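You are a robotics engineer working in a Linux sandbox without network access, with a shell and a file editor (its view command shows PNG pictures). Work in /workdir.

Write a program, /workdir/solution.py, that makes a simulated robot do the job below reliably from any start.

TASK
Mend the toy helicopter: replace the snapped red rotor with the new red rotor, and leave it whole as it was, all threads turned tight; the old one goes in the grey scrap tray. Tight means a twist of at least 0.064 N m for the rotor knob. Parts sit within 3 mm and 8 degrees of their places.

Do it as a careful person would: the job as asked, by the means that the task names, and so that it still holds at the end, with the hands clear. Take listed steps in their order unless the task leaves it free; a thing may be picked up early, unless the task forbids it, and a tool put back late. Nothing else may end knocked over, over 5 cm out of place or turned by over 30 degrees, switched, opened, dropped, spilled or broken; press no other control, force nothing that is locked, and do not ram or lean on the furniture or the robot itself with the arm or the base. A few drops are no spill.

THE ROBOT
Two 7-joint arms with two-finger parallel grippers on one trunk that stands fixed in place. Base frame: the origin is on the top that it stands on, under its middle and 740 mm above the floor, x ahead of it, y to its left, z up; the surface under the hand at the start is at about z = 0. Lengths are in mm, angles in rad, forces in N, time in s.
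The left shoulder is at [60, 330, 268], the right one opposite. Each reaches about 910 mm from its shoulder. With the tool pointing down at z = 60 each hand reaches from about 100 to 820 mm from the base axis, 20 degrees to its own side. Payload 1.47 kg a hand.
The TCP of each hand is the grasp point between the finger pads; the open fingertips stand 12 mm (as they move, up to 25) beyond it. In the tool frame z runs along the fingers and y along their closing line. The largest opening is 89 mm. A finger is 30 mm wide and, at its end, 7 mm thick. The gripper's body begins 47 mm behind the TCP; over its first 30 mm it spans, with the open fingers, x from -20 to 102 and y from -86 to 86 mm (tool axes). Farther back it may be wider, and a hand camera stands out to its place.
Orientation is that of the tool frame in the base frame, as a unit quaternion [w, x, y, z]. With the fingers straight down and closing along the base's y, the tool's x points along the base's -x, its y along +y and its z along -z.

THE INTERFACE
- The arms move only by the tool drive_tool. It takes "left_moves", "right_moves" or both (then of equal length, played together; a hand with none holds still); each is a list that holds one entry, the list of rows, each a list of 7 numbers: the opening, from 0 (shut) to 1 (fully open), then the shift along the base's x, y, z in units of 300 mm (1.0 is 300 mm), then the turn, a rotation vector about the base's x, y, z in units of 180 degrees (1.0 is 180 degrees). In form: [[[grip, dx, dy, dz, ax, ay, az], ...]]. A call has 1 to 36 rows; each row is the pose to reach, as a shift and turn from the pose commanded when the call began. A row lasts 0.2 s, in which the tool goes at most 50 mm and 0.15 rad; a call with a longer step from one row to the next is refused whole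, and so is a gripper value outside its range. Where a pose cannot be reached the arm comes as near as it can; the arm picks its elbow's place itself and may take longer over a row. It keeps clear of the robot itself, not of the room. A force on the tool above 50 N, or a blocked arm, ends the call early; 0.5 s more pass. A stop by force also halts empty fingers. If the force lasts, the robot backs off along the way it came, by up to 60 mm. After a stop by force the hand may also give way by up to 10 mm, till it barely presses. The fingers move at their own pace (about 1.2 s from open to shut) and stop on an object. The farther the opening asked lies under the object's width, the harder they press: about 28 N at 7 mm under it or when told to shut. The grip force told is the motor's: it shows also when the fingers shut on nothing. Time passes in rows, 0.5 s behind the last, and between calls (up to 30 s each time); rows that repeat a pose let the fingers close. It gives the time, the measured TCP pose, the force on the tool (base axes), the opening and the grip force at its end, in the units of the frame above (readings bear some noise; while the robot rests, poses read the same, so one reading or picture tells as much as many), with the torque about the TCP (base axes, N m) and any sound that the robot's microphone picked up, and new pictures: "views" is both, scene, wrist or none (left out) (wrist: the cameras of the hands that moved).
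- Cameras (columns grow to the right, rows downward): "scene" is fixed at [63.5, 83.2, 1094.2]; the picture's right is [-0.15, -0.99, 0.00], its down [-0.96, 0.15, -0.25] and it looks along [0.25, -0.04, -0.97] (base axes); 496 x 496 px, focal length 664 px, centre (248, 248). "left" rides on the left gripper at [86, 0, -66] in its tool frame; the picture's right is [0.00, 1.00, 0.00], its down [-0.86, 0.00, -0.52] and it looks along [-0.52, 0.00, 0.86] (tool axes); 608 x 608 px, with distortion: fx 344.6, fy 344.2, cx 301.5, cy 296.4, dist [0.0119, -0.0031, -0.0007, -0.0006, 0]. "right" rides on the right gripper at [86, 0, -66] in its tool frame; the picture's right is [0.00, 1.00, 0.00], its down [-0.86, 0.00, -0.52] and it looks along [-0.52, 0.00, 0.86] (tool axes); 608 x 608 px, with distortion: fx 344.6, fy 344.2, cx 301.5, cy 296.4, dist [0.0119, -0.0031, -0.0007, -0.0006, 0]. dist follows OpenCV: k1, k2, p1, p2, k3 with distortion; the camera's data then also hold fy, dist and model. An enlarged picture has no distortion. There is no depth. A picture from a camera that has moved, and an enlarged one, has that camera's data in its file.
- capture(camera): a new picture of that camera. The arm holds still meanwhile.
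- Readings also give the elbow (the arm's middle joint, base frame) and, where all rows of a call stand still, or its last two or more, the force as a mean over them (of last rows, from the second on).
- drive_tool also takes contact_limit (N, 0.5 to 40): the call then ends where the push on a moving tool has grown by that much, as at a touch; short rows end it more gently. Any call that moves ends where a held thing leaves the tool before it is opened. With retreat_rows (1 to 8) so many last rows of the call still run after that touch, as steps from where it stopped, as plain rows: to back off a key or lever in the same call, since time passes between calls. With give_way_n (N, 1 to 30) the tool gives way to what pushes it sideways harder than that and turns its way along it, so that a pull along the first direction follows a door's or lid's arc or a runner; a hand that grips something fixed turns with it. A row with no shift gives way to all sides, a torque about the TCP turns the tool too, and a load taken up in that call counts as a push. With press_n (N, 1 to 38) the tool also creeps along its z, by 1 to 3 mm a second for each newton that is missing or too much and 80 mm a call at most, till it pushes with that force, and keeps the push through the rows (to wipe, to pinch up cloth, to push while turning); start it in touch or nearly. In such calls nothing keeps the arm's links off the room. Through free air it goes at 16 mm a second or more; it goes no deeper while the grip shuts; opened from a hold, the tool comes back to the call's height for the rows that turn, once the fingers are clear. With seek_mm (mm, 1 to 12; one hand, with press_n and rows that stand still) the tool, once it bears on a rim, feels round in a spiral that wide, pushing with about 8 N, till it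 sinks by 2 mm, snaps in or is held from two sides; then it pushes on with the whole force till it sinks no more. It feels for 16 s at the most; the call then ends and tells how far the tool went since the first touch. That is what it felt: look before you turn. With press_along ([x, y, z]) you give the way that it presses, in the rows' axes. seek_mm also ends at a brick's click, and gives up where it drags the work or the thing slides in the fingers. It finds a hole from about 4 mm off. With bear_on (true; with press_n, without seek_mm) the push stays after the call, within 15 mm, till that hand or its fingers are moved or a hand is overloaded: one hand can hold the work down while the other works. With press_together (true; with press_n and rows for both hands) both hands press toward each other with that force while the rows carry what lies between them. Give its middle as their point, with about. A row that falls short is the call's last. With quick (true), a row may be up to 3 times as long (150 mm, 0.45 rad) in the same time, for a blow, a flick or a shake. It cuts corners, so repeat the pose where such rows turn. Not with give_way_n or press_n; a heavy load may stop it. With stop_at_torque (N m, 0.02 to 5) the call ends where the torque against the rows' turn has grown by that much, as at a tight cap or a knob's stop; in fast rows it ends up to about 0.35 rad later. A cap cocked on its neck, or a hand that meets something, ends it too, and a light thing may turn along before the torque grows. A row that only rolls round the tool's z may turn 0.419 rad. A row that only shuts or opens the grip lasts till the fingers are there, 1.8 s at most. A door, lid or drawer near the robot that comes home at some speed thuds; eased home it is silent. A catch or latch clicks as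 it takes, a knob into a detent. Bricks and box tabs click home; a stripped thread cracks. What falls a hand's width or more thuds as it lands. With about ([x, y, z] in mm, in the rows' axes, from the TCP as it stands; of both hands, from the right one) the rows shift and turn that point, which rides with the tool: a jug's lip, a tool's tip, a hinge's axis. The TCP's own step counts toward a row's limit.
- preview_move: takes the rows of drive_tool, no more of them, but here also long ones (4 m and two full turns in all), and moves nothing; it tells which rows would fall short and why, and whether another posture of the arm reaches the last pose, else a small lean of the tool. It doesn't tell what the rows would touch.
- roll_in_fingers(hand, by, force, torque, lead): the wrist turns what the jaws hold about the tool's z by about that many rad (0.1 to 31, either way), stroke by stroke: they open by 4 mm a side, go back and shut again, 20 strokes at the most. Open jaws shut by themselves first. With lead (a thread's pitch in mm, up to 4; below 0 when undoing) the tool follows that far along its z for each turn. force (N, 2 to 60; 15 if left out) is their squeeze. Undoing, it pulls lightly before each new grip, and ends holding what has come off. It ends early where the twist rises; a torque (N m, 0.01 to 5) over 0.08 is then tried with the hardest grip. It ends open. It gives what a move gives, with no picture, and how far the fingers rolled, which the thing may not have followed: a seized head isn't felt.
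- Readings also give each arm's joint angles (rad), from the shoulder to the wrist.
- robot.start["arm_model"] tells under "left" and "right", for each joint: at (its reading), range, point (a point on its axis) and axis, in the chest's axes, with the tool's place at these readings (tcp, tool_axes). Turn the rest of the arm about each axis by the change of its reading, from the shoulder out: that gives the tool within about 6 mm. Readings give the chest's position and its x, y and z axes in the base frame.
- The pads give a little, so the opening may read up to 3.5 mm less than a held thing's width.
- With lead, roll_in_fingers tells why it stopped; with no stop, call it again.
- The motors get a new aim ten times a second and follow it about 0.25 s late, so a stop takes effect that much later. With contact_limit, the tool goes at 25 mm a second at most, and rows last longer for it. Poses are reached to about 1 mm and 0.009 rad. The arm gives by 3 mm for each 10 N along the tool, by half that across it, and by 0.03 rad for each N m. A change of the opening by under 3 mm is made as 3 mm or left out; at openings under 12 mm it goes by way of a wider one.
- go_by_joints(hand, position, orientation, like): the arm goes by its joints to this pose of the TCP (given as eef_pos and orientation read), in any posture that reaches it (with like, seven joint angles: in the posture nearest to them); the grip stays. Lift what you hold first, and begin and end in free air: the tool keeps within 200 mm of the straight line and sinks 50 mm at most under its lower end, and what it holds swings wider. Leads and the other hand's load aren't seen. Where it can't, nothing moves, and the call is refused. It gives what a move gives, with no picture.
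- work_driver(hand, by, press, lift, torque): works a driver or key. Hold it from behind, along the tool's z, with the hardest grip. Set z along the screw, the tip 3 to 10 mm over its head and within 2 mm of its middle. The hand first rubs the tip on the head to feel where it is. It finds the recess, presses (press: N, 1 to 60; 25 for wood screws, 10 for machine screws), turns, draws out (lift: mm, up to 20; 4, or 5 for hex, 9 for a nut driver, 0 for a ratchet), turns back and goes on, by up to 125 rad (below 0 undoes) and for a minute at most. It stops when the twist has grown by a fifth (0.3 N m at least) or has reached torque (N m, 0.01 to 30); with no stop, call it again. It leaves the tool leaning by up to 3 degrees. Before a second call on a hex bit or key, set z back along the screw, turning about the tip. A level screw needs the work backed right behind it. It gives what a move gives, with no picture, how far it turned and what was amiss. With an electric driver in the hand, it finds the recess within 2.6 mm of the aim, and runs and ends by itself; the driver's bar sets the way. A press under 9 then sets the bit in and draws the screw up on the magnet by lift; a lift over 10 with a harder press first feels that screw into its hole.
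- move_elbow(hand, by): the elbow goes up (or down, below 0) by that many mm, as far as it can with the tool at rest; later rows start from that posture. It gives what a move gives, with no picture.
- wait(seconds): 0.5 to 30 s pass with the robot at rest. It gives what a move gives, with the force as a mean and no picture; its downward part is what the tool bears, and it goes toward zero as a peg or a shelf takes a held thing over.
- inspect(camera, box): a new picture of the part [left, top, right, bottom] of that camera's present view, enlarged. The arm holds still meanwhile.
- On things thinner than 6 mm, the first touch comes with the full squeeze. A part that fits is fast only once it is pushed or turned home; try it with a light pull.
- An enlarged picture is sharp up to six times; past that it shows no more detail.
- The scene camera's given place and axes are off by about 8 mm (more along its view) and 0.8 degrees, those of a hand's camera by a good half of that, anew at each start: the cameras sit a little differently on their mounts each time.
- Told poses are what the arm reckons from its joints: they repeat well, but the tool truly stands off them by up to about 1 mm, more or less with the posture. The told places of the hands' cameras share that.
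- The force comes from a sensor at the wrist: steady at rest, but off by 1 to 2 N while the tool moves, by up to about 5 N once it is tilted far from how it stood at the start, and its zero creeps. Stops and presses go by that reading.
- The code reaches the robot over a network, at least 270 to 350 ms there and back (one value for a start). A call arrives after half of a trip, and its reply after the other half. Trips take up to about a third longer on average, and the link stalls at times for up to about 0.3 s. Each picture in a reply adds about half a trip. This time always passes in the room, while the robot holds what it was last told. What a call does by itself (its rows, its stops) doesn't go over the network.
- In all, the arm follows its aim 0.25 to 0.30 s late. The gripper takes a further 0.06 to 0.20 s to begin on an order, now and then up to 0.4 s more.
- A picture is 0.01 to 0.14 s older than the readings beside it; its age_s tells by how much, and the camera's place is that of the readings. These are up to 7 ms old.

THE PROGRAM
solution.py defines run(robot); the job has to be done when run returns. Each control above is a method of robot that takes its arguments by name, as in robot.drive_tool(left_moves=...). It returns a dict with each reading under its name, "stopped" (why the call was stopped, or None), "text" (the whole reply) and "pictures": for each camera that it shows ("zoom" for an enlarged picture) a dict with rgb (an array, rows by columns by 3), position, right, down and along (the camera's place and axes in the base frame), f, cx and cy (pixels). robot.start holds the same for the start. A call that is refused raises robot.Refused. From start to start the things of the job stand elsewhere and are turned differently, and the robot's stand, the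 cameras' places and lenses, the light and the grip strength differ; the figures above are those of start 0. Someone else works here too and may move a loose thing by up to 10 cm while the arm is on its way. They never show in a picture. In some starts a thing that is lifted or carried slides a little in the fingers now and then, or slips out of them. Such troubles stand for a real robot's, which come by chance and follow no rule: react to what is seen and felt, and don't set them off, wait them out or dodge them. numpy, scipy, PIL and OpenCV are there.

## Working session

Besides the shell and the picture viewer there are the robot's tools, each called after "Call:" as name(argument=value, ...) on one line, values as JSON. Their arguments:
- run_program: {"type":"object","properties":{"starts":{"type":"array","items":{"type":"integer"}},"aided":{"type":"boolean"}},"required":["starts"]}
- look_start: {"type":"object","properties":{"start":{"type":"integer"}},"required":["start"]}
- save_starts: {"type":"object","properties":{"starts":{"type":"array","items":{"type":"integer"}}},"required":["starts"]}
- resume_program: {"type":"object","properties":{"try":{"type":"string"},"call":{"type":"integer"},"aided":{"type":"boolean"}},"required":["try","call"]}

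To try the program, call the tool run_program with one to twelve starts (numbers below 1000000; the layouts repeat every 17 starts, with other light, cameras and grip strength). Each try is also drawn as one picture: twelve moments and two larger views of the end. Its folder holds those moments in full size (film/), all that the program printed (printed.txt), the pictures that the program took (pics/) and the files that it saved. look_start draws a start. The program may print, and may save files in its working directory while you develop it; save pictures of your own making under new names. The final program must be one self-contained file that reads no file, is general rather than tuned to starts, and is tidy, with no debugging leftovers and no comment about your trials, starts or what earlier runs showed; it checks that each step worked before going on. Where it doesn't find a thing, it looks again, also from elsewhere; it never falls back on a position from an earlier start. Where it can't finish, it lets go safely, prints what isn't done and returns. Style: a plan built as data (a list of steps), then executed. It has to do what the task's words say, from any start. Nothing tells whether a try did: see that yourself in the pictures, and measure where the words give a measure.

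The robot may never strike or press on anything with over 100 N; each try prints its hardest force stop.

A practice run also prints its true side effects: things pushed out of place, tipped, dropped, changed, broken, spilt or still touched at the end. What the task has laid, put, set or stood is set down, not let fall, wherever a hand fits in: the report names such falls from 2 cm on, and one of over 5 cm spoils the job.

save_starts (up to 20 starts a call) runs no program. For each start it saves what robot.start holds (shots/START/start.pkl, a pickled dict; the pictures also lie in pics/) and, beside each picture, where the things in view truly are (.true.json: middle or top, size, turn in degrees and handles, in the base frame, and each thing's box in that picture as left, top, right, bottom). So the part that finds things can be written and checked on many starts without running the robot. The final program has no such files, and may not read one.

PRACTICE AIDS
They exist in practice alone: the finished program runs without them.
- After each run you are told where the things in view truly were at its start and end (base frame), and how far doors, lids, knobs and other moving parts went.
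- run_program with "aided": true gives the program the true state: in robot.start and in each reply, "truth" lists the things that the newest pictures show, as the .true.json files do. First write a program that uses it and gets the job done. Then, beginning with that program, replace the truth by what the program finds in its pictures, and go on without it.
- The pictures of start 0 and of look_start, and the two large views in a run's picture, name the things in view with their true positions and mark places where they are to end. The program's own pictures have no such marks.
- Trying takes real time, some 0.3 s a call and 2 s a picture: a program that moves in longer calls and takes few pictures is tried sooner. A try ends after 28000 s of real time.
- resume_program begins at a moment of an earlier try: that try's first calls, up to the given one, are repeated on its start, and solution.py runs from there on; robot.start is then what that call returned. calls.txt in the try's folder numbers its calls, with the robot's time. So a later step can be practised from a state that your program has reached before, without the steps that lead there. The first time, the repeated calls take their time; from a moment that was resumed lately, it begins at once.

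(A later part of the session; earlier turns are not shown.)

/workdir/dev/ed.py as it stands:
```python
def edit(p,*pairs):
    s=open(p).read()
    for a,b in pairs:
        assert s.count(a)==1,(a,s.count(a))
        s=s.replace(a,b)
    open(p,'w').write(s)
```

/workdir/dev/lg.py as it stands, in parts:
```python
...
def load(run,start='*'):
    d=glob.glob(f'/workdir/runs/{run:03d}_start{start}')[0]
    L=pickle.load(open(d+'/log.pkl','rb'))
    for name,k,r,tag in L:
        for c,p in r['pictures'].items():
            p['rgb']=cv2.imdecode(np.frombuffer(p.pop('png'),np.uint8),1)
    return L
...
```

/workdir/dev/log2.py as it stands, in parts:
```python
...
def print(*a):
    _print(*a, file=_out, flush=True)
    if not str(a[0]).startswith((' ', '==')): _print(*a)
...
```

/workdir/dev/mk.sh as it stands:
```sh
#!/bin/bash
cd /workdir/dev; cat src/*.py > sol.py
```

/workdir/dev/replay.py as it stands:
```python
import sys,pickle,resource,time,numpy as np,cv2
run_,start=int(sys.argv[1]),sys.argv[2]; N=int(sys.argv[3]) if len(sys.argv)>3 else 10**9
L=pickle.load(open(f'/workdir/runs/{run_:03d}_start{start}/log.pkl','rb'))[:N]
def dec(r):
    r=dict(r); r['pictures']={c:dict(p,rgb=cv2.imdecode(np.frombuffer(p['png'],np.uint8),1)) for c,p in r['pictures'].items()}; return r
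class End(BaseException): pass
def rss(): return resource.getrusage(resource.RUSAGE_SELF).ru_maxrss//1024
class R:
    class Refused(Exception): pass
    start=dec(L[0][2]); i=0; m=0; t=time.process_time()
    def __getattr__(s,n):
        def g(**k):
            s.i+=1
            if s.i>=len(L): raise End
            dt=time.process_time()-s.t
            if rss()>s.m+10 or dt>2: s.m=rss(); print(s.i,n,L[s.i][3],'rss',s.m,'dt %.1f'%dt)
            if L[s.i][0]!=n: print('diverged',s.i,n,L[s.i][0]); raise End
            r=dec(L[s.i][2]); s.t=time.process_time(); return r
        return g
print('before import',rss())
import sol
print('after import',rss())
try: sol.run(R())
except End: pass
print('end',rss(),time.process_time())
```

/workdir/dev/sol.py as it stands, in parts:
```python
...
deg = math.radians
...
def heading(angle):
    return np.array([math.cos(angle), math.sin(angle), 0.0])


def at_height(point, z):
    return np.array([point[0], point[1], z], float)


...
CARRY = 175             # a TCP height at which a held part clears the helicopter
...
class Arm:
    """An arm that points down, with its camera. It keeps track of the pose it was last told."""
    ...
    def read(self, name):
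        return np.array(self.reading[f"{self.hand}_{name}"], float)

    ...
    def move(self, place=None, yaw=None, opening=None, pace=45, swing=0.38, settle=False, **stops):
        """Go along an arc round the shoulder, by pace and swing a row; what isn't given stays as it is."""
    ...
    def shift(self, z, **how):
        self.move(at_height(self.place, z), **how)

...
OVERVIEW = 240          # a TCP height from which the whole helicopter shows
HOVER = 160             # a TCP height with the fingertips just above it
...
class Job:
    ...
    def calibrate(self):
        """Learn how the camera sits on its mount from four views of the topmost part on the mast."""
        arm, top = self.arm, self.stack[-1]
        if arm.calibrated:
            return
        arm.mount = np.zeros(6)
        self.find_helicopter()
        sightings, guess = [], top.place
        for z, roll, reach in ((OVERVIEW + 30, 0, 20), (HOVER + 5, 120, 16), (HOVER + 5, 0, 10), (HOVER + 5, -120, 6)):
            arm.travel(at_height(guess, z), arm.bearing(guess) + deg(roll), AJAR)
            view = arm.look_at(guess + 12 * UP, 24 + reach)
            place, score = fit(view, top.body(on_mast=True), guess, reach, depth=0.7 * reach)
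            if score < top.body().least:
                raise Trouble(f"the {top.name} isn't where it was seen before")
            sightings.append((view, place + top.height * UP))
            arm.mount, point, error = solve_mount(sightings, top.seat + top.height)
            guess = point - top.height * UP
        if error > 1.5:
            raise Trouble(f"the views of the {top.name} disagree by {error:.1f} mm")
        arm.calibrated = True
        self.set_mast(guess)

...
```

```bash
cd /workdir/dev && python3 - <<'E'
from ed import edit
edit('src/70_job.py',("((OVERVIEW + 30, 0, 20), (HOVER + 5, 120, 16), (HOVER + 5, 0, 10), (HOVER + 5, -120, 6))","((OVERVIEW + 30, 0, 28), (HOVER + 5, 120, 28), (HOVER + 5, 0, 12), (HOVER + 5, -120, 8))"))
E
./mk.sh; diff sol.py ../solution.py; awk 'length>120' sol.py; cp sol.py ../solution.py; python3 replay.py 28 40 110 | tail -8
```

```text
746c746
<         for z, roll, reach in ((OVERVIEW + 30, 0, 28), (HOVER + 5, 120, 28), (HOVER + 5, 0, 12), (HOVER + 5, -120, 8)):
---
>         for z, roll, reach in ((OVERVIEW + 30, 0, 20), (HOVER + 5, 120, 16), (HOVER + 5, 0, 10), (HOVER + 5, -120, 6)):
1 drive_tool find the helicopter, the new rotor and the scrap tray:play<move<shift<travel<rest<use rss 107 dt 0.4
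6 drive_tool find the helicopter, the new rotor and the scrap tray:play<move<travel<views<search<find rss 141 dt 2.3
8 drive_tool find the helicopter, the new rotor and the scrap tray:play<move<travel<views<search<find_tray rss 141 dt 2.0
12 drive_tool find the helicopter, the new rotor and the scrap tray:play<move<travel<views<search<find_tray rss 158 dt 1.8
14 drive_tool find the helicopter, the new rotor and the scrap tray:play<move<travel<rest<use<views rss 171 dt 1.7
17 drive_tool find the helicopter, the new rotor and the scrap tray:play<move<travel<rest<use<survey rss 183 dt 1.7
24 drive_tool calibrate the camera:play<move<travel<calibrate<g<works rss 205 dt 1.0
end 205 16.668731402
```

Call:
run_program(starts=[108,111,112,113,114,115,116,117,118], aided=false)

```text
start 108: the program ran to its end; ended at 968 s after 510 calls; force stops 0; side effects: none; picture: runs/030_start108/film.png
truly, at the start (base frame, mm): toy helicopter middle [262.0, 130.0, 61.0], turned -94.0 degrees; new red rotor middle [248.0, -143.0, 11.0], turned -90.0 degrees; yellow rotor middle [259.0, 93.0, 103.0], turned 14.0 degrees; rotor knob middle [259.0, 93.0, 119.0], turned -94.0 degrees; snapped red rotor middle [255.0, 108.0, 73.0], turned -74.0 degrees; helicopter leaflet middle [496.0, -154.0, 133.0], turned -87.0 degrees; teal painting t-shirt middle [463.0, 271.0, 37.0], its own corners (two of the hem, then the upper outer ends) [[383.0, 272.0, 2.0], [457.0, 282.0, 1.0], [512.0, 177.0, 1.0], [409.0, 354.0, 1.0]], the middle of its top edge [547.0, 257.0, 5.0], 19% lying open; grey scrap tray middle [269.0, 405.0, 10.0], turned -101.0 degrees; cream spares tray middle [248.0, -143.0, 7.0], turned -90.0 degrees
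truly, at the end (base frame, mm): toy helicopter middle [259.0, 142.0, 61.0], turned -93.0 degrees; new red rotor middle [256.0, 105.0, 73.0], turned -72.0 degrees; rotor spacer middle [257.0, 105.0, 88.0], turned -94.0 degrees; yellow rotor middle [257.0, 105.0, 103.0], turned 15.0 degrees; rotor knob middle [257.0, 105.0, 119.0], turned 116.0 degrees; snapped red rotor middle [268.0, 390.0, 11.0], turned 79.0 degrees; heli tray left top [269.0, 405.0, 4.0], turned -101.0 degrees; helicopter leaflet middle [496.0, -154.0, 133.0], turned -87.0 degrees; teal painting t-shirt middle [463.0, 271.0, 37.0], its own corners (two of the hem, then the upper outer ends) [[383.0, 272.0, 2.0], [457.0, 282.0, 1.0], [512.0, 177.0, 1.0], [409.0, 354.0, 1.0]], the middle of its top edge [547.0, 257.0, 5.0], 19% lying open; cream spares tray middle [248.0, -143.0, 7.0], turned -90.0 degrees; grey scrap tray middle [269.0, 405.0, 10.0], turned -101.0 degrees
The helicopter is mended.

start 111: the program ran to its end; ended at 936 s after 511 calls; force stops 0; side effects: none; picture: runs/030_start111/film.png
truly, at the start (base frame, mm): toy helicopter middle [236.0, 198.0, 61.0], turned -103.0 degrees; new red rotor middle [351.0, -71.0, 11.0], turned -80.0 degrees; rotor spacer middle [228.0, 162.0, 88.0], turned -103.0 degrees; yellow rotor middle [228.0, 162.0, 103.0], turned 5.0 degrees; rotor knob middle [227.0, 162.0, 119.0], turned -103.0 degrees; snapped red rotor middle [225.0, 178.0, 73.0], turned -83.0 degrees; heli tray left top [334.0, 443.0, 4.0], turned -74.0 degrees; helicopter leaflet middle [619.0, -69.0, 133.0], turned -87.0 degrees; cream spares tray middle [351.0, -71.0, 7.0], turned -80.0 degrees; grey scrap tray middle [334.0, 443.0, 10.0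], turned -74.0 degrees; teal painting t-shirt middle [563.0, 270.0, 37.0], its own corners (two of the hem, then the upper outer ends) [[483.0, 271.0, 2.0], [557.0, 282.0, 1.0], [612.0, 177.0, 1.0], [509.0, 353.0, 1.0]], the middle of its top edge [648.0, 257.0, 5.0], 19% lying open
truly, at the end (base frame, mm): toy helicopter middle [249.0, 183.0, 61.0], turned -110.0 degrees; new red rotor middle [237.0, 149.0, 73.0], turned -90.0 degrees; rotor spacer middle [237.0, 149.0, 88.0], turned -125.0 degrees; yellow rotor middle [236.0, 148.0, 103.0], turned -2.0 degrees; rotor knob middle [236.0, 149.0, 119.0], turned 112.0 degrees; snapped red rotor middle [341.0, 430.0, 11.0], turned 106.0 degrees; heli tray left top [334.0, 443.0, 4.0], turned -74.0 degrees; grey scrap tray middle [334.0, 443.0, 10.0], turned -74.0 degrees; teal painting t-shirt middle [563.0, 270.0, 37.0], its own corners (two of the hem, then the upper outer ends) [[483.0, 271.0, 2.0], [557.0, 282.0, 1.0], [612.0, 177.0, 1.0], [509.0, 353.0, 1.0]], the middle of its top edge [648.0, 257.0, 5.0], 19% lying open; cream spares tray middle [351.0, -71.0, 7.0], turned -80.0 degrees; helicopter leaflet middle [619.0, -69.0, 133.0], turned -87.0 degrees
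mount the yellow rotor: the yellow rotor has slipped out of the fingers
The helicopter is mended.

start 112: the program ran to its end; ended at 940 s after 525 calls; force stops 0; side effects: none; picture: runs/030_start112/film.png
truly, at the start (base frame, mm): toy helicopter middle [261.0, 185.0, 61.0], turned -73.0 degrees; new red rotor middle [345.0, -62.0, 11.0], turned -109.0 degrees; rotor spacer middle [272.0, 150.0, 88.0], turned -73.0 degrees; yellow rotor middle [272.0, 150.0, 103.0], turned 35.0 degrees; rotor knob middle [272.0, 150.0, 119.0], turned -73.0 degrees; snapped red rotor middle [262.0, 162.0, 73.0], turned -53.0 degrees; heli tray left top [362.0, 433.0, 4.0], turned -104.0 degrees; grey scrap tray middle [362.0, 433.0, 10.0], turned -104.0 degrees; cream spares tray middle [345.0, -62.0, 7.0], turned -109.0 degrees; helicopter leaflet middle [576.0, -157.0, 133.0], turned -93.0 degrees; teal painting t-shirt middle [563.0, 270.0, 37.0], its own corners (two of the hem, then the upper outer ends) [[483.0, 271.0, 2.0], [557.0, 282.0, 1.0], [612.0, 177.0, 1.0], [509.0, 353.0, 1.0]], the middle of its top edge [648.0, 257.0, 5.0], 19% lying open
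truly, at the end (base frame, mm): toy helicopter middle [262.0, 185.0, 61.0], turned -73.0 degrees; new red rotor middle [273.0, 151.0, 73.0], turned -53.0 degrees; rotor spacer middle [272.0, 150.0, 88.0], turned -60.0 degrees; yellow rotor middle [273.0, 150.0, 103.0], turned 35.0 degrees; rotor knob middle [273.0, 150.0, 119.0], turned 35.0 degrees; snapped red rotor middle [360.0, 419.0, 11.0], turned 75.0 degrees; heli tray left top [362.0, 433.0, 4.0], turned -104.0 degrees; grey scrap tray middle [362.0, 433.0, 10.0], turned -104.0 degrees; helicopter leaflet middle [576.0, -157.0, 133.0], turned -93.0 degrees; teal painting t-shirt middle [563.0, 270.0, 37.0], its own corners (two of the hem, then the upper outer ends) [[483.0, 271.0, 2.0], [557.0, 282.0, 1.0], [612.0, 177.0, 1.0], [509.0, 353.0, 1.0]], the middle of its top edge [648.0, 257.0, 5.0], 19% lying open; cream spares tray middle [345.0, -62.0, 7.0], turned -109.0 degrees
The helicopter is mended.

start 113: the program ran to its end; ended at 942 s after 495 calls; force stops 0; side effects: none; picture: runs/030_start113/film.png
truly, at the start (base frame, mm): toy helicopter middle [277.0, 150.0, 61.0], turned -156.0 degrees; new red rotor middle [292.0, -210.0, 11.0], turned -96.0 degrees; yellow rotor middle [243.0, 135.0, 103.0], turned -48.0 degrees; rotor knob middle [243.0, 135.0, 119.0], turned -156.0 degrees; snapped red rotor middle [254.0, 146.0, 73.0], turned -136.0 degrees; heli tray left top [259.0, 368.0, 4.0], turned -84.0 degrees; helicopter leaflet middle [513.0, -143.0, 133.0], turned -94.0 degrees; grey scrap tray middle [259.0, 368.0, 10.0], turned -84.0 degrees; teal painting t-shirt middle [513.0, 220.0, 37.0], its own corners (two of the hem, then the upper outer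 ends) [[433.0, 221.0, 2.0], [507.0, 232.0, 1.0], [562.0, 127.0, 1.0], [459.0, 303.0, 1.0]], the middle of its top edge [598.0, 207.0, 5.0], 19% lying open; cream spares tray middle [292.0, -210.0, 7.0], turned -96.0 degrees
truly, at the end (base frame, mm): toy helicopter middle [270.0, 163.0, 61.0], turned -153.0 degrees; new red rotor middle [237.0, 146.0, 73.0], turned -131.0 degrees; rotor spacer middle [236.0, 146.0, 88.0], turned 31.0 degrees; yellow rotor middle [236.0, 147.0, 103.0], turned -44.0 degrees; rotor knob middle [237.0, 146.0, 119.0], turned 54.0 degrees; snapped red rotor middle [264.0, 355.0, 11.0], turned 97.0 degrees; heli tray left top [259.0, 368.0, 4.0], turned -84.0 degrees; helicopter leaflet middle [513.0, -143.0, 133.0], turned -94.0 degrees; cream spares tray middle [292.0, -210.0, 7.0], turned -96.0 degrees; grey scrap tray middle [259.0, 368.0, 10.0], turned -84.0 degrees; teal painting t-shirt middle [513.0, 220.0, 37.0], its own corners (two of the hem, then the upper outer ends) [[433.0, 221.0, 2.0], [507.0, 232.0, 1.0], [562.0, 127.0, 1.0], [459.0, 303.0, 1.0]], the middle of its top edge [598.0, 207.0, 5.0], 19% lying open
The helicopter is mended.

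start 114: the program ran to its end; ended at 725 s after 366 calls; force stops 0; side effects: none; picture: runs/030_start114/film.png
truly, at the start (base frame, mm): toy helicopter middle [327.0, 149.0, 61.0], turned -112.0 degrees; new red rotor middle [358.0, -123.0, 11.0], turned -101.0 degrees; yellow rotor middle [314.0, 115.0, 103.0], turned -4.0 degrees; rotor knob middle [314.0, 115.0, 119.0], turned -112.0 degrees; snapped red rotor middle [314.0, 131.0, 73.0], turned -92.0 degrees; heli tray left top [304.0, 484.0, 4.0], turned -83.0 degrees; helicopter leaflet middle [572.0, -114.0, 133.0], turned -91.0 degrees; cream spares tray middle [358.0, -123.0, 7.0], turned -101.0 degrees; teal painting t-shirt middle [563.0, 271.0, 37.0], its own corners (two of the hem, then the upper outer ends) [[483.0, 272.0, 2.0], [557.0, 282.0, 1.0], [612.0, 177.0, 1.0], [509.0, 354.0, 1.0]], the middle of its top edge [647.0, 257.0, 5.0], 19% lying open; grey scrap tray middle [304.0, 484.0, 10.0], turned -83.0 degrees
truly, at the end (base frame, mm): toy helicopter middle [318.0, 149.0, 61.0], turned -108.0 degrees; new red rotor middle [306.0, 115.0, 73.0], turned -88.0 degrees; rotor spacer middle [307.0, 114.0, 88.0], turned -49.0 degrees; yellow rotor middle [201.0, -139.0, 7.0], turned 75.0 degrees; rotor knob middle [151.0, -69.0, 8.0], turned -61.0 degrees; snapped red rotor middle [309.0, 470.0, 11.0], turned 97.0 degrees; heli tray left top [304.0, 484.0, 4.0], turned -83.0 degrees; grey scrap tray middle [304.0, 484.0, 10.0], turned -83.0 degrees; cream spares tray middle [358.0, -123.0, 7.0], turned -101.0 degrees; helicopter leaflet middle [572.0, -114.0, 133.0], turned -91.0 degrees; teal painting t-shirt middle [563.0, 271.0, 37.0], its own corners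 (two of the hem, then the upper outer ends) [[483.0, 272.0, 2.0], [557.0, 282.0, 1.0], [612.0, 177.0, 1.0], [509.0, 354.0, 1.0]], the middle of its top edge [647.0, 257.0, 5.0], 19% lying open
mount the yellow rotor: the right hand falls short of [ 199. -139.   27.]
mount the yellow rotor: the right hand falls short of [ 199. -139.   27.]
mount the yellow rotor: the right hand falls short of [ 199. -140.   27.]
mount the yellow rotor: the right hand falls short of [ 199. -140.   27.]
Not done: mount the yellow rotor; start the knob on its thread; screw the knob down; tighten the knob; stand the helicopter as it stood; turn both rotors true; move the hand clear.

start 115: the program ran to its end; ended at 914 s after 492 calls; force stops 0; side effects: none; picture: runs/030_start115/film.png
truly, at the start (base frame, mm): toy helicopter middle [330.0, 130.0, 61.0], turned -69.0 degrees; new red rotor middle [306.0, -100.0, 11.0], turned -91.0 degrees; rotor spacer middle [344.0, 95.0, 88.0], turned -69.0 degrees; yellow rotor middle [344.0, 95.0, 103.0], turned 39.0 degrees; rotor knob middle [344.0, 95.0, 119.0], turned -69.0 degrees; snapped red rotor middle [334.0, 107.0, 73.0], turned -49.0 degrees; heli tray left top [321.0, 425.0, 4.0], turned -99.0 degrees; helicopter leaflet middle [536.0, -139.0, 133.0], turned -88.0 degrees; grey scrap tray middle [321.0, 425.0, 10.0], turned -99.0 degrees; teal painting t-shirt middle [513.0, 220.0, 37.0], its own corners (two of the hem, then the upper outer ends) [[433.0, 221.0, 2.0], [507.0, 232.0, 1.0], [562.0, 127.0, 1.0], [459.0, 303.0, 1.0]], the middle of its top edge [598.0, 207.0, 5.0], 19% lying open; cream spares tray middle [306.0, -100.0, 7.0], turned -91.0 degrees
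truly, at the end (base frame, mm): toy helicopter middle [321.0, 136.0, 61.0], turned -73.0 degrees; new red rotor middle [332.0, 101.0, 73.0], turned 128.0 degrees; rotor spacer middle [332.0, 101.0, 88.0], turned -29.0 degrees; yellow rotor middle [331.0, 101.0, 103.0], turned 35.0 degrees; rotor knob middle [332.0, 101.0, 119.0], turned 147.0 degrees; snapped red rotor middle [323.0, 409.0, 11.0], turned 80.0 degrees; heli tray left top [321.0, 425.0, 4.0], turned -99.0 degrees; helicopter leaflet middle [536.0, -139.0, 133.0], turned -88.0 degrees; grey scrap tray middle [321.0, 425.0, 10.0], turned -99.0 degrees; cream spares tray middle [306.0, -100.0, 7.0], turned -91.0 degrees; teal painting t-shirt middle [513.0, 220.0, 37.0], its own corners (two of the hem, then the upper outer ends) [[433.0, 221.0, 2.0], [507.0, 232.0, 1.0], [562.0, 127.0, 1.0], [459.0, 303.0, 1.0]], the middle of its top edge [598.0, 207.0, 5.0], 19% lying open
The helicopter is mended.

start 116: the program ran to its end; ended at 983 s after 522 calls; force stops 0; side effects: none; picture: runs/030_start116/film.png
truly, at the start (base frame, mm): toy helicopter middle [266.0, 147.0, 61.0], turned -166.0 degrees; new red rotor middle [320.0, -52.0, 11.0], turned -91.0 degrees; rotor spacer middle [230.0, 138.0, 88.0], turned -166.0 degrees; yellow rotor middle [230.0, 138.0, 103.0], turned -58.0 degrees; rotor knob middle [230.0, 138.0, 119.0], turned -166.0 degrees; snapped red rotor middle [243.0, 147.0, 73.0], turned -146.0 degrees; heli tray left top [325.0, 452.0, 4.0], turned -97.0 degrees; helicopter leaflet middle [514.0, -101.0, 133.0], turned -93.0 degrees; cream spares tray middle [320.0, -52.0, 7.0], turned -91.0 degrees; teal painting t-shirt middle [513.0, 271.0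, 37.0], its own corners (two of the hem, then the upper outer ends) [[433.0, 272.0, 2.0], [507.0, 282.0, 1.0], [562.0, 177.0, 1.0], [459.0, 354.0, 1.0]], the middle of its top edge [597.0, 257.0, 5.0], 19% lying open; grey scrap tray middle [325.0, 452.0, 10.0], turned -97.0 degrees
truly, at the end (base frame, mm): toy helicopter middle [249.0, 152.0, 61.0], turned -169.0 degrees; new red rotor middle [213.0, 144.0, 73.0], turned 33.0 degrees; rotor spacer middle [213.0, 145.0, 88.0], turned 26.0 degrees; yellow rotor middle [213.0, 145.0, 103.0], turned -60.0 degrees; rotor knob middle [213.0, 145.0, 119.0], turned 70.0 degrees; snapped red rotor middle [327.0, 436.0, 11.0], turned 83.0 degrees; heli tray left top [325.0, 452.0, 4.0], turned -97.0 degrees; helicopter leaflet middle [514.0, -101.0, 133.0], turned -93.0 degrees; grey scrap tray middle [325.0, 452.0, 10.0], turned -97.0 degrees; teal painting t-shirt middle [513.0, 271.0, 37.0], its own corners (two of the hem, then the upper outer ends) [[433.0, 272.0, 2.0], [507.0, 282.0, 1.0], [562.0, 177.0, 1.0], [459.0, 354.0, 1.0]], the middle of its top edge [597.0, 257.0, 5.0], 19% lying open; cream spares tray middle [314.0, -52.0, 7.0], turned -92.0 degrees
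mount the new rotor: stopped in row 1 (right hand): the force on the tool changed by as much as was asked; the commanded pose now lies on the row's line, as far along as the tool got
mount the new rotor: stopped in row 1 (right hand): the force on the tool changed by as much as was asked; the commanded pose now lies on the row's line, as far along as the tool got
The helicopter is mended.

start 117: the program ran to its end; ended at 975 s after 529 calls; force stops 0; side effects: none; picture: runs/030_start117/film.png
truly, at the start (base frame, mm): toy helicopter middle [167.0, 114.0, 61.0], turned -64.0 degrees; new red rotor middle [287.0, -114.0, 11.0], turned -84.0 degrees; yellow rotor middle [183.0, 81.0, 103.0], turned 44.0 degrees; rotor knob middle [183.0, 81.0, 119.0], turned -64.0 degrees; snapped red rotor middle [172.0, 91.0, 73.0], turned -44.0 degrees; heli tray left top [243.0, 477.0, 4.0], turned -64.0 degrees; helicopter leaflet middle [519.0, -70.0, 133.0], turned -88.0 degrees; teal painting t-shirt middle [463.0, 270.0, 37.0], its own corners (two of the hem, then the upper outer ends) [[383.0, 271.0, 2.0], [457.0, 282.0, 1.0], [512.0, 177.0, 1.0], [409.0, 353.0, 1.0]], the middle of its top edge [548.0, 257.0, 5.0], 19% lying open; cream spares tray middle [287.0, -114.0, 7.0], turned -84.0 degrees; grey scrap tray middle [243.0, 477.0, 10.0], turned -64.0 degrees
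truly, at the end (base frame, mm): toy helicopter middle [166.0, 114.0, 61.0], turned -63.0 degrees; new red rotor middle [183.0, 81.0, 73.0], turned -42.0 degrees; rotor spacer middle [183.0, 80.0, 88.0], turned 15.0 degrees; yellow rotor middle [183.0, 80.0, 103.0], turned 48.0 degrees; rotor knob middle [183.0, 81.0, 119.0], turned 126.0 degrees; snapped red rotor middle [252.0, 465.0, 11.0], turned 116.0 degrees; heli tray left top [243.0, 477.0, 4.0], turned -64.0 degrees; helicopter leaflet middle [519.0, -70.0, 133.0], turned -88.0 degrees; teal painting t-shirt middle [463.0, 270.0, 37.0], its own corners (two of the hem, then the upper outer ends) [[383.0, 271.0, 2.0], [457.0, 282.0, 1.0], [512.0, 177.0, 1.0], [409.0, 353.0, 1.0]], the middle of its top edge [548.0, 257.0, 5.0], 19% lying open; cream spares tray middle [287.0, -114.0, 7.0], turned -84.0 degrees; grey scrap tray middle [243.0, 477.0, 10.0], turned -64.0 degrees
The helicopter is mended.

start 118: the program ran to its end; ended at 944 s after 525 calls; force stops 0; side effects: none; picture: runs/030_start118/film.png
truly, at the start (base frame, mm): toy helicopter middle [340.0, 154.0, 61.0], turned -62.0 degrees; new red rotor middle [384.0, -108.0, 11.0], turned -73.0 degrees; rotor spacer middle [357.0, 121.0, 88.0], turned -62.0 degrees; yellow rotor middle [357.0, 121.0, 103.0], turned 46.0 degrees; rotor knob middle [357.0, 121.0, 119.0], turned -62.0 degrees; snapped red rotor middle [346.0, 131.0, 73.0], turned -42.0 degrees; heli tray left top [338.0, 392.0, 4.0], turned -108.0 degrees; helicopter leaflet middle [620.0, -118.0, 133.0], turned -94.0 degrees; grey scrap tray middle [338.0, 392.0, 10.0], turned -108.0 degrees; teal painting t-shirt middle [563.0, 270.0, 37.0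], its own corners (two of the hem, then the upper outer ends) [[483.0, 271.0, 2.0], [557.0, 282.0, 1.0], [612.0, 177.0, 1.0], [509.0, 353.0, 1.0]], the middle of its top edge [648.0, 257.0, 5.0], 19% lying open; cream spares tray middle [384.0, -108.0, 7.0], turned -73.0 degrees
truly, at the end (base frame, mm): toy helicopter middle [338.0, 154.0, 61.0], turned -62.0 degrees; new red rotor middle [356.0, 121.0, 73.0], turned 140.0 degrees; rotor spacer middle [356.0, 122.0, 88.0], turned 118.0 degrees; yellow rotor middle [356.0, 121.0, 103.0], turned 48.0 degrees; rotor knob middle [356.0, 121.0, 119.0], turned 102.0 degrees; snapped red rotor middle [336.0, 378.0, 11.0], turned 72.0 degrees; heli tray left top [338.0, 392.0, 4.0], turned -108.0 degrees; grey scrap tray middle [338.0, 392.0, 10.0], turned -108.0 degrees; cream spares tray middle [384.0, -108.0, 7.0], turned -73.0 degrees; teal painting t-shirt middle [563.0, 270.0, 37.0], its own corners (two of the hem, then the upper outer ends) [[483.0, 271.0, 2.0], [557.0, 282.0, 1.0], [612.0, 177.0, 1.0], [509.0, 353.0, 1.0]], the middle of its top edge [648.0, 257.0, 5.0], 19% lying open; helicopter leaflet middle [620.0, -118.0, 133.0], turned -94.0 degrees
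The helicopter is mended.
```

```bash
cd /workdir; cat > /tmp/pp.py <<'E'
import json,glob,sys,numpy as np
for f in sorted(glob.glob(f'/workdir/runs/{sys.argv[1]}/pics/*.json')):
    n=int(f.split('/')[-1][:3])
    if not int(sys.argv[2])<=n<=int(sys.argv[3]): continue
    p=json.load(open(f)); e=np.array(p['position']); a=np.array(p['along']);r=np.array(p['right']);d=np.array(p['down'])
    yaw=np.degrees(np.arctan2(-a[1],-a[0])); h=np.array([np.cos(np.radians(yaw)),np.sin(np.radians(yaw)),0])
    print(f.split('/')[-1][:-5],'tcp',np.round(e-86*h-[0,0,66]),'yaw',round(yaw))
E
python3 /tmp/pp.py 030_start114 190 500; sed -n '318,345p' runs/030_start114/calls.txt | tr '\n' ';'
```

```text
204_zoom tcp [150. -70.  62.] yaw 15
209_zoom tcp [304. 113. 239.] yaw -5
210_right tcp [304. 113. 239.] yaw -5
212_zoom tcp [306. 113. 160.] yaw -1
232_zoom tcp [ 200. -141.   61.] yaw 75
236_zoom tcp [305. 112. 239.] yaw -1
237_right tcp [305. 112. 239.] yaw -1
240_zoom tcp [305. 112. 160.] yaw -1
259_zoom tcp [ 300. -300.   63.] yaw 75
266_left tcp [305. 112. 271.] yaw -1
268_zoom tcp [308. 115. 271.] yaw -41
271_zoom tcp [307. 121. 166.] yaw 79
276_zoom tcp [307. 113. 166.] yaw -41
280_zoom tcp [305. 113. 166.] yaw -162
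283_zoom tcp [307. 113. 241.] yaw 3
284_left tcp [307. 112. 240.] yaw 3
288_zoom tcp [306. 112. 161.] yaw -89
295_left tcp [304. 492. 270.] yaw 6
309_zoom tcp [307. 485.  66.] yaw 96
313_left tcp [308. 484. 270.] yaw 6
319_zoom tcp [ 360. -125.   63.] yaw 79
320_right tcp [ 360. -125.   63.] yaw 79
328_zoom tcp [280. 112. 169.] yaw 91
329_zoom tcp [280. 112. 169.] yaw 91
344_zoom tcp [305. 113. 160.] yaw 91
348_zoom tcp [305. 113. 239.] yaw -2
349_right tcp [305. 113. 239.] yaw -2
352_zoom tcp [ 300. -300.   63.] yaw 15
353_right tcp [ 300. -300.   63.] yaw 15
360_zoom tcp [306. 137. 170.] yaw -1
361_zoom tcp [306. 137. 170.] yaw -1
377_zoom tcp [305. 114. 160.] yaw -1
381_zoom tcp [ 199. -139.   61.] yaw 75
382_right tcp [ 199. -139.   61.] yaw 75
390_zoom tcp [ 198. -139.   61.] yaw 75
391_right tcp [ 198. -139.   61.] yaw 75
398_zoom tcp [ 199. -140.   61.] yaw 74
399_right tcp [ 199. -140.   61.] yaw 74
407_zoom tcp [ 198. -140.   60.] yaw 74
408_right tcp [ 198. -140.   60.] yaw 74
318 633.8 s drive_tool;319 635.5 s drive_tool;320 637.2 s drive_tool;321 639.2 s drive_tool;322 641.1 s wait;323 642.6 s drive_tool;324 644.1 s drive_tool;325 645.6 s drive_tool;326 647.1 s drive_tool;327 648.7 s drive_tool;328 650.2 s drive_tool;329 651.5 s drive_tool;330 651.9 s inspect;331 653.2 s drive_tool;332 656.4 s drive_tool;333 662.2 s drive_tool;334 662.6 s inspect;335 663.3 s capture;336 665.2 s drive_tool;337 666.4 s drive_tool;338 668.1 s drive_tool;339 669.6 s drive_tool;340 672.2 s drive_tool;341 677.6 s drive_tool;342 678.0 s inspect;343 678.8 s capture;344 680.7 s drive_tool;345 681.9 s drive_tool;
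```

View /workdir/runs/030_start114/film.png

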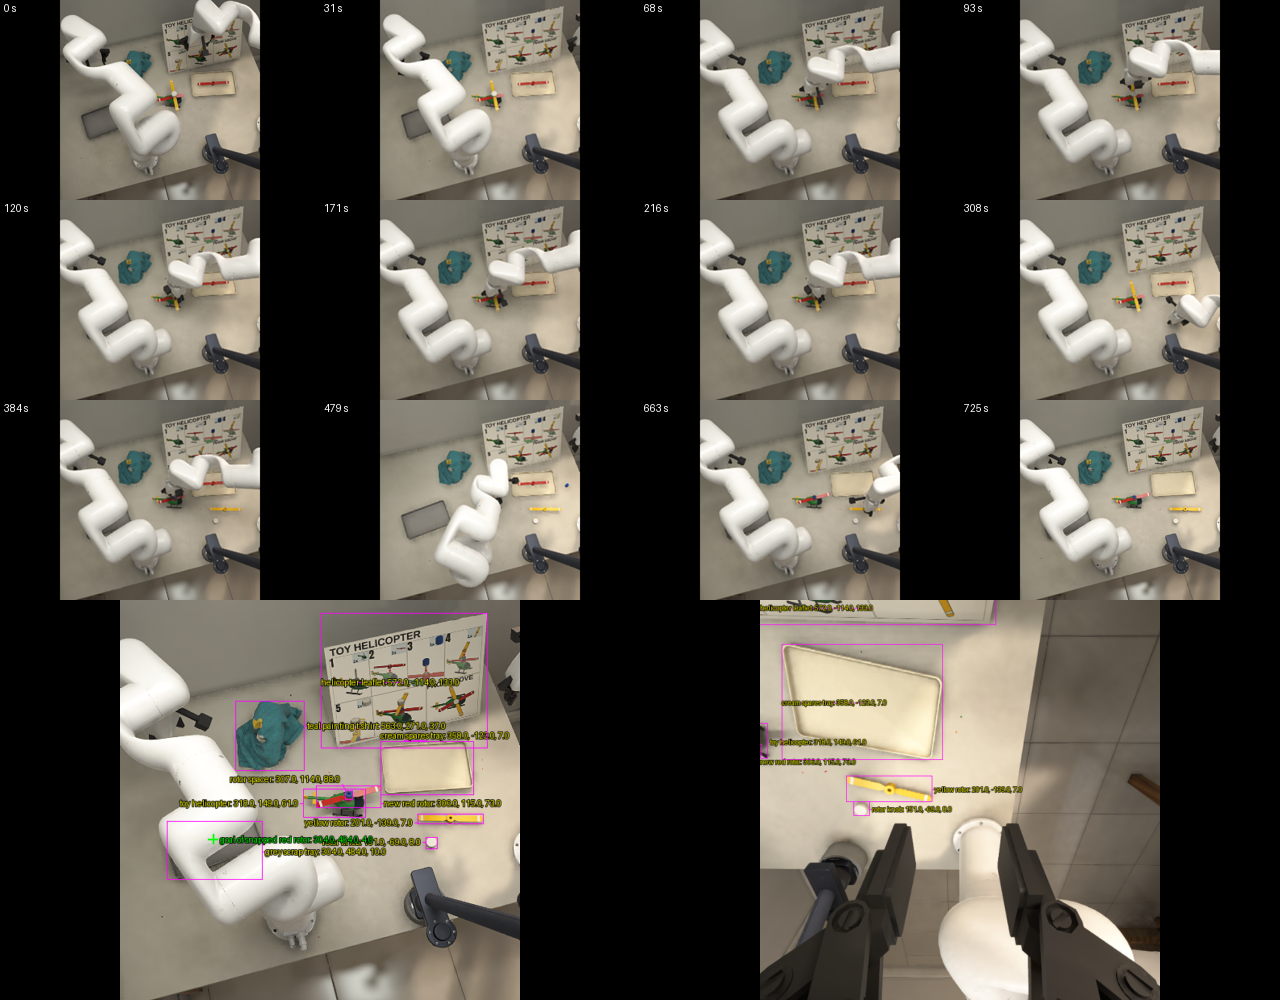

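```bash
cd /workdir && cat dev/res.py; cat dev/log2.py; cat > solution.py <<'E'
import numpy as np, math
from scipy.spatial.transform import Rotation
def run(robot):
    r=robot.start
    def show(r,t): print(t,np.round(r['right_eef_pos'],1),np.round(r['right_joint angles'],2),'elbow',r['right_elbow'],'F',r['right_ft_force'],r['stopped'] if 'stopped' in r else '')
    show(r,'start')
    print([ (np.round(x,2)) for x in r['arm_model']['right']['range']] if 'arm_model' in r else 'no model')
    def pv(d):
        p=robot.preview_move(right_moves=[[[0.4,*(np.array(d)/300).tolist(),0,0,0]]])
        print('  preview',d,p['text'][:500].replace('\n',' | '))
    pv([0,0,-34])
    r=robot.drive_tool(right_moves=[[[0.36,0,0,-34/300,0,0,0]]],contact_limit=8); show(r,'down'); print(r['text'][:400])
    z=r['right_eef_pos'][2]
    r=robot.drive_tool(right_moves=[[[0.36,0,0,34/300,0,0,0]]]); show(r,'up')
    for by in (-30,-30,-40,-50,-50):
        r=robot.move_elbow(hand='right',by=by); show(r,f'elbow {by}')
        pv([0,0,-34]); pv([-20,-25,-34]); pv([-40,-55,-34])
E
```

```text
import sys,pickle,base64,zlib
# usage: res.py RUN START [CALL] [extra file]: lists the steps, or builds a solution.py that resumes at that call
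S=pickle.load(open(f'/workdir/runs/{int(sys.argv[1]):03d}_start{sys.argv[2]}/states.pkl','rb'))
if len(sys.argv)<4:
    for c,t,b in S: print(c,t)
else:
    c,t,b=[x for x in S if x[0]==int(sys.argv[3])][-1]
    extra=open(sys.argv[4]).read() if len(sys.argv)>4 else f'\nPLAN = PLAN[[p[0] for p in PLAN].index({t!r}):]\n'
    open('/workdir/solution.py','w').write(open('sol.py').read()+extra+open('log2.py').read()+f'\nimport zlib, base64\n_RESUME = zlib.decompress(base64.b64decode({base64.b64encode(zlib.compress(b))!r}))\n')
    print('resume at',c,t)


# ---- development logging ----
import pickle as _pk, traceback as _tb, time as _time
_out = open('trace.txt', 'w'); _print = print
def print(*a):
    _print(*a, file=_out, flush=True)
    if not str(a[0]).startswith((' ', '==')): _print(*a)
class _Log:
    def __init__(s, robot):
        s._r = robot; s.start = robot.start; s.Refused = robot.Refused; s.items = [('start', {}, s._slim(robot.start), '')]; s.tag = ''; s.T = {}; s.t = 0; s.last = robot.start
    def _slim(s, r):
        r = dict(r)
        r['pictures'] = {c: {**{k: v for k, v in p.items() if k != 'rgb'}, 'png': cv2.imencode('.png', p['rgb'])[1].tobytes()} for c, p in r.get('pictures', {}).items()}
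        return r
    def __getattr__(s, name):
        f = getattr(s._r, name)
        def g(**k):
            r = f(**k); s.items.append((name, k, s._slim(r), s.tag + ':' + '<'.join(x.name for x in _tb.extract_stack()[-2:-8:-1] if not x.name.startswith(('<', '_')))))
            for t in r.get('truth', []): s.T[t['name']] = t
            if 'time' in r: s.t = r['time']; s.last = r
            if r.get('stopped') and 'torque grew' not in r['stopped']: print('   !! call', len(s.items) - 1, r['stopped'])
            for l in r['text'].split('\n'):
                if any(w in l for w in ('leant', 'sound', 'heard', 'thud', 'crack', 'short')): print('   !! call', len(s.items) - 1, l)
            return r
        return g
    def save(s): _pk.dump(s.items, open('log.pkl', 'wb')); _pk.dump(_states, open('states.pkl', 'wb'))
_lg = None
def _short(v):
    if isinstance(v, Part): return v.name
    if isinstance(v, (tuple, list)): return '(' + ', '.join(_short(x) for x in v) + ')'
    if isinstance(v, np.ndarray): return str(np.round(v, 1).tolist())
    if isinstance(v, (float, np.floating)): return '%.2f' % v
    return str(v) if isinstance(v, (str, int, bool, np.bool_, type(None))) else '.'
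def _trace(owner, name, after=None):
    f = owner[name] if isinstance(owner, dict) else getattr(owner, name)
    def g(*a, **k):
        r = f(*a, **k)
        print('     ', len(_lg.items) - 1, name, _short(r), after(*a) if after else '')
        return r
    if isinstance(owner, dict): owner[name] = g
    else: setattr(owner, name, g)
def _truth(*a):
    return ' '.join('%s %s y%.0f t%.0f;' % (n.split()[-2 if n.endswith('rotor') and n[0] == 'y' else 0 if n.endswith('rotor') else -1], [int(v) for v in t['centre']], t['yaw'], t['tilt']) for n, t in _lg.T.items() if 'rotor' in n or n == 'toy helicopter')
def _arm(a, *r): return 'z %.1f F %s Tz %.2f w %.1f' % (a.read('eef_pos')[2], a.read('ft_force').tolist(), a.twist(), a.read('grip_width'))
_trace(globals(), 'fit', lambda v, b, g, *a: 'guess ' + _short(g)); _trace(globals(), 'find_shape'); _trace(globals(), 'solve_mount')
_trace(Job, 'read_yaws', lambda j, v: 'nose %.1f ' % math.degrees(j.nose) + ' '.join('%s %.1f' % (p.name, math.degrees(p.yaw)) for p in j.stack if p.shape))
_trace(Job, 'turn_knob', lambda j, *a: _arm(j.arm)); _trace(Job, 'free_spot'); _trace(Job, 'hold_over_mast', _truth); _trace(Job, 'close_on', lambda j, *a: _arm(j.arm))
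_trace(Arm, 'touch_down', _arm); _trace(Arm, 'steady_push'); _trace(Job, 'knob_holds')
_states = []; _RESUME = None
def _dump(job):
    keys = {id(p): k for k, p in job.parts.items()}
    d = {k: v for k, v in vars(job).items() if k not in ('arms', 'arm', 'parts', 'stack')}
    if d.get('room') is not None: d['room'] = (d['room'].area[:1, :1].copy(), d['room'].distance.astype(np.float16))
    return _pk.dumps(dict(job=d, hand=job.arm.hand, stack=[keys.get(id(p)) for p in job.stack],
        parts={k: {f: v for f, v in vars(p).items() if f not in ('shape', 'section')} for k, p in job.parts.items()},
        arms={h: {**{f: v for f, v in vars(a).items() if f not in ('robot', 'load', 'reading')}, 'load': keys.get(id(a.load))} for h, a in job.arms.items()}))
def _restore(job, blob):
    d = _pk.loads(blob); vars(job).update(d['job'])
    if isinstance(job.room, tuple): r = Room.__new__(Room); r.area, r.distance = job.room[0], job.room[1].astype(np.float32); job.room = r
    for k, v in d['parts'].items(): vars(job.parts[k]).update(v)
    job.stack = [job.stack[0]] + [job.parts[k] for k in d['stack'][1:]]
    for h, v in d['arms'].items(): vars(job.arms[h]).update(v); job.arms[h].load = job.parts.get(v['load'])
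    job.arm = job.arms[d['hand']]
    if job.mast is not None: job.set_mast(job.mast)
def _step(title, action):
    def g(job, *a):
        global _RESUME
        if _RESUME: _restore(job, _RESUME); _RESUME = None
        _states.append((len(_lg.items) - 1, title, _dump(job)))
        _lg.tag = title; print('==', title, 'call', len(_lg.items), 't', _lg.t)
        try: action(job, *a)
        finally: print('   truth:', _truth())
    return g
PLAN = [(t, _step(t, f), *a) for t, f, *a in PLAN]
_run = run
def run(robot):
    global _lg
    for h in ('left', 'right'):
        if h not in robot.start['pictures']: robot.start['pictures'][h] = robot.capture(camera=h)['pictures'][h]
    _lg = _Log(robot)
    try: _run(_lg)
    finally: _lg.save()
```

Call:
resume_program(try="030_start114", call=335, aided=false)

```text
start 114: the program ran to its end; ended at 679 s after 23 calls; force stops 0; side effects: none; picture: runs/031_start114/film.png
truly, at the start (base frame, mm): toy helicopter middle [327.0, 149.0, 61.0], turned -112.0 degrees; new red rotor middle [358.0, -123.0, 11.0], turned -101.0 degrees; yellow rotor middle [314.0, 115.0, 103.0], turned -4.0 degrees; rotor knob middle [314.0, 115.0, 119.0], turned -112.0 degrees; snapped red rotor middle [314.0, 131.0, 73.0], turned -92.0 degrees; heli tray left top [304.0, 484.0, 4.0], turned -83.0 degrees; helicopter leaflet middle [572.0, -114.0, 133.0], turned -91.0 degrees; cream spares tray middle [358.0, -123.0, 7.0], turned -101.0 degrees; teal painting t-shirt middle [563.0, 271.0, 37.0], its own corners (two of the hem, then the upper outer ends) [[483.0, 272.0, 2.0], [557.0, 282.0, 1.0], [612.0, 177.0, 1.0], [509.0, 354.0, 1.0]], the middle of its top edge [647.0, 257.0, 5.0], 19% lying open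; grey scrap tray middle [304.0, 484.0, 10.0], turned -83.0 degrees
truly, at the end (base frame, mm): toy helicopter middle [318.0, 149.0, 61.0], turned -108.0 degrees; new red rotor middle [306.0, 115.0, 73.0], turned -88.0 degrees; rotor spacer middle [307.0, 114.0, 88.0], turned -49.0 degrees; yellow rotor middle [201.0, -139.0, 7.0], turned 75.0 degrees; rotor knob middle [151.0, -69.0, 8.0], turned -61.0 degrees; snapped red rotor middle [309.0, 470.0, 11.0], turned 97.0 degrees; heli tray left top [304.0, 484.0, 4.0], turned -83.0 degrees; cream spares tray middle [358.0, -123.0, 7.0], turned -101.0 degrees; helicopter leaflet middle [572.0, -114.0, 133.0], turned -91.0 degrees; grey scrap tray middle [304.0, 484.0, 10.0], turned -83.0 degrees; teal painting t-shirt middle [563.0, 271.0, 37.0], its own corners (two of the hem, then the upper outer ends) [[483.0, 272.0, 2.0], [557.0, 282.0, 1.0], [612.0, 177.0, 1.0], [509.0, 354.0, 1.0]], the middle of its top edge [647.0, 257.0, 5.0], 19% lying open
.001, -0.508, 0.862, 0.0]
left_ft_force: [-0.2, 0.5, -0.4]
left_ft_torque: [-0.06, -0.03, 0.0]
left_grip_width: 44.0
left_gripper_force: 0.0
left_joint angles: [-0.194, -0.197, -0.152, 1.899, -0.03, 1.44, -2.416]
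left_elbow: [52.0, 336.8, 566.0]
right_eef_pos: [199.8, -139.7, 56.9]
right_orientation: [0.0, 0.794, 0.608, -0.001]
r
up [ 199.6 -139.7   90.9] [-1.1   1.43  1.93  2.91 -1.19  1.52  0.52] elbow [234.0, -564.1, 327.1] F [-0.2, 0.6, -0.4] None
elbow -30 [ 199.7 -140.1   91.1] [-1.05  1.56  1.91  2.9  -1.24  1.64  0.55] elbow [248.2, -559.9, 289.8] F [-0.4, 0.7, -0.2] None
  preview [0, 0, -34] every row is in reach
  preview [-20, -25, -34] every row is in reach
  preview [-40, -55, -34] right hand would fall short: row 1 (row 1: the arm would meet the robot's body; short by 36.0 mm and 0.0 rad; another posture of the arm reaches the last pose)
elbow -30 [ 199.7 -140.    91.1] [-1.03  1.62  1.9   2.89 -1.26  1.7   0.57] elbow [254.0, -555.0, 271.0] F [-0.4, 1.0, -0.3] None
  preview [0, 0, -34] every row is in reach
  preview [-20, -25, -34] every row is in reach
  preview [-40, -55, -34] right hand would fall short: row 1 (row 1: the arm would meet the robot's body; short by 38.0 mm and 0.0 rad; another posture of the arm reaches the last pose)
elbow -40 [ 199.6 -140.    91.1] [-0.98  1.73  1.89  2.89 -1.3   1.81  0.6 ] elbow [262.9, -545.8, 237.0] F [-0.5, 0.6, -0.3] None
  preview [0, 0, -34] every row is in reach
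  preview [-20, -25, -34] every row is in reach
  preview [-40, -55, -34] right hand would fall short: row 1 (row 1: the arm would meet the robot's body; short by 38.0 mm and 0.0 rad; another posture of the arm reaches the last pose)
elbow -50 [ 199.8 -140.    91.2] [-0.92  1.91  1.89  2.88 -1.35  1.98  0.64] elbow [270.1, -524.1, 185.0] F [-0.5, 0.7, -0.4] None
  preview [0, 0, -34] every row is in reach
  preview [-20, -25, -34] every row is in reach
  preview [-40, -55, -34] right hand would fall short: row 1 (row 1: the arm would meet the robot's body; short by 36.0 mm and 0.0 rad; another posture of the arm reaches the last pose)
elbow -50 [ 199.8 -139.9   91.2] [-0.87  2.04  1.9   2.87 -1.39  2.1   0.66] elbow [270.9, -504.1, 152.1] F [-0.5, 0.4, 0.0] None
  preview [0, 0, -34] every row is in reach
  preview [-20, -25, -34] every row is in reach
  preview [-40, -55, -34] right hand would fall short: row 1 (row 1: the arm would meet the robot's body; short by 36.0 mm and 0.0 rad; another posture of the arm reaches the last pose)
```

```bash
cd /workdir && cp dev/sol.py solution.py; head -12 runs/031_start114/printed.txt | cut -c1-420; python3 - <<'E'
import pickle,numpy as np,glob
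s=pickle.load(open(sorted(glob.glob('/workdir/shots/*/start.pkl'))[0],'rb'))
m=s['arm_model']['right']
for k in m: print(k,np.round(np.array(m[k],float),3).tolist())
E
```

```text
start [ 199.7 -139.6   62. ] [-1.1   1.42  1.8   2.93 -1.32  1.47  0.52] elbow [235.8, -562.9, 324.1] F [-0.3, 1.2, -0.2] None
[array([-3.05,  3.05]), array([-2.02,  2.06]), array([-3.05,  3.05]), array([-0.05,  3.16]), array([-3.05,  3.05]), array([-1.66,  3.11]), array([-3.05,  3.05])]
  preview [0, 0, -34] right hand would fall short: row 1 (row 1: the arm would meet the robot's body; short by 30.0 mm and 0.0 rad; another posture of the arm reaches the last pose)
down [ 199.8 -139.7   56.9] [-1.1   1.41  1.78  2.93 -1.34  1.46  0.53] elbow [237.0, -563.2, 325.1] F [-0.5, 0.8, 0.3] None
time: 665.5
left_eef_pos: [452.5, 480.0, 349.8]
left_orientation: [-0.001, -0.508, 0.862, 0.0]
left_ft_force: [-0.2, 0.5, -0.4]
left_ft_torque: [-0.06, -0.03, 0.0]
left_grip_width: 44.0
left_gripper_force: 0.0
left_joint angles: [-0.194, -0.197, -0.152, 1.899, -0.03, 1.44, -2.416]
at [1.608, -0.73, -0.954, 2.007, -0.575, 1.605, -2.366]
range [[-3.054, 3.054], [-2.025, 2.059], [-3.054, 3.054], [-0.052, 3.159], [-3.054, 3.054], [-1.658, 3.107], [-3.054, 3.054]]
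point [[60.0, -330.0, 0.0], [60.0, -330.0, 0.0], [67.3, -525.2, 218.4], [109.3, -501.0, 238.7], [381.6, -293.0, 315.3], [381.6, -293.0, 315.3], [435.9, -239.8, 218.2]]
axis [[0.0, 0.0, 1.0], [-0.999, -0.037, 0.0], [0.025, -0.666, 0.745], [-0.6, 0.586, 0.544], [0.714, 0.7, 0.034], [-0.7, 0.714, 0.0], [-0.001, -0.0, -1.0]]
slides [0.0, 0.0, 0.0, 0.0, 0.0, 0.0, 0.0]
tcp [435.8, -239.8, 68.4]
tool_axes [[-1.0, 0.0, 0.001], [0.0, 1.0, -0.0], [-0.001, -0.0, -1.0]]
```

```bash
cd /workdir && cat dev/sol.py > solution.py && cat >> solution.py <<'E'

def run(robot):
    robot.start['pictures']['right'] = robot.capture(camera='right')['pictures']['right']
    arm = Arm(robot, 'right')
    out = open('probe.txt', 'w')
    def lowest():
        z = arm.place[2]
        zs = [60, 45, 35, 27, 22]
        p = robot.preview_move(right_moves=[[[0.4, 0, 0, (a - z) / 300, 0, 0, 0] for a in zs]])
        t = p['text']
        if 'every row' in t: return 'ok'
        import re
        return re.sub('.*fall short: ', '', t.split('\n')[0])[:14] + ' ' + ' '.join(re.findall(r'short by ([\d.]+)', t)[:1]) + (' other' if 'another posture' in t else '') + ('' if 'body' in t else ' ' + t[:150])
    def st(): return '%s el %s' % (np.round(arm.read('joint angles'), 1).tolist(), np.round(arm.read('elbow')).tolist())
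    first = True
    arm.shift(CARRY)
    for radius in (236, 205, 175, 145):
        for b, roll in ((0, 0), (50, 20), (50, -90), (25, 90)):
            place = at_height(arm.shoulder + radius * heading(deg(b)), CARRY)
            try:
                arm.move(np.array([306, 113, 240.]), 0.0)
                arm.move(place, deg(b + roll))
                print(radius, b, roll, 'rows', lowest(), st(), file=out)
                arm.reading = robot.move_elbow(hand='right', by=-80)
                print('      down', lowest(), st(), file=out)
                arm.reading = robot.move_elbow(hand='right', by=300)
                print('      up  ', lowest(), st(), file=out)
            except (Trouble, robot.Refused) as e:
                print(radius, b, roll, 'trouble', e, st(), file=out)
            out.flush()
    print(robot.preview_move(right_moves=[[[0.4, 0, 0, -0.6, 0, 0, 0]]]))
E
```

```text
(no output)
```

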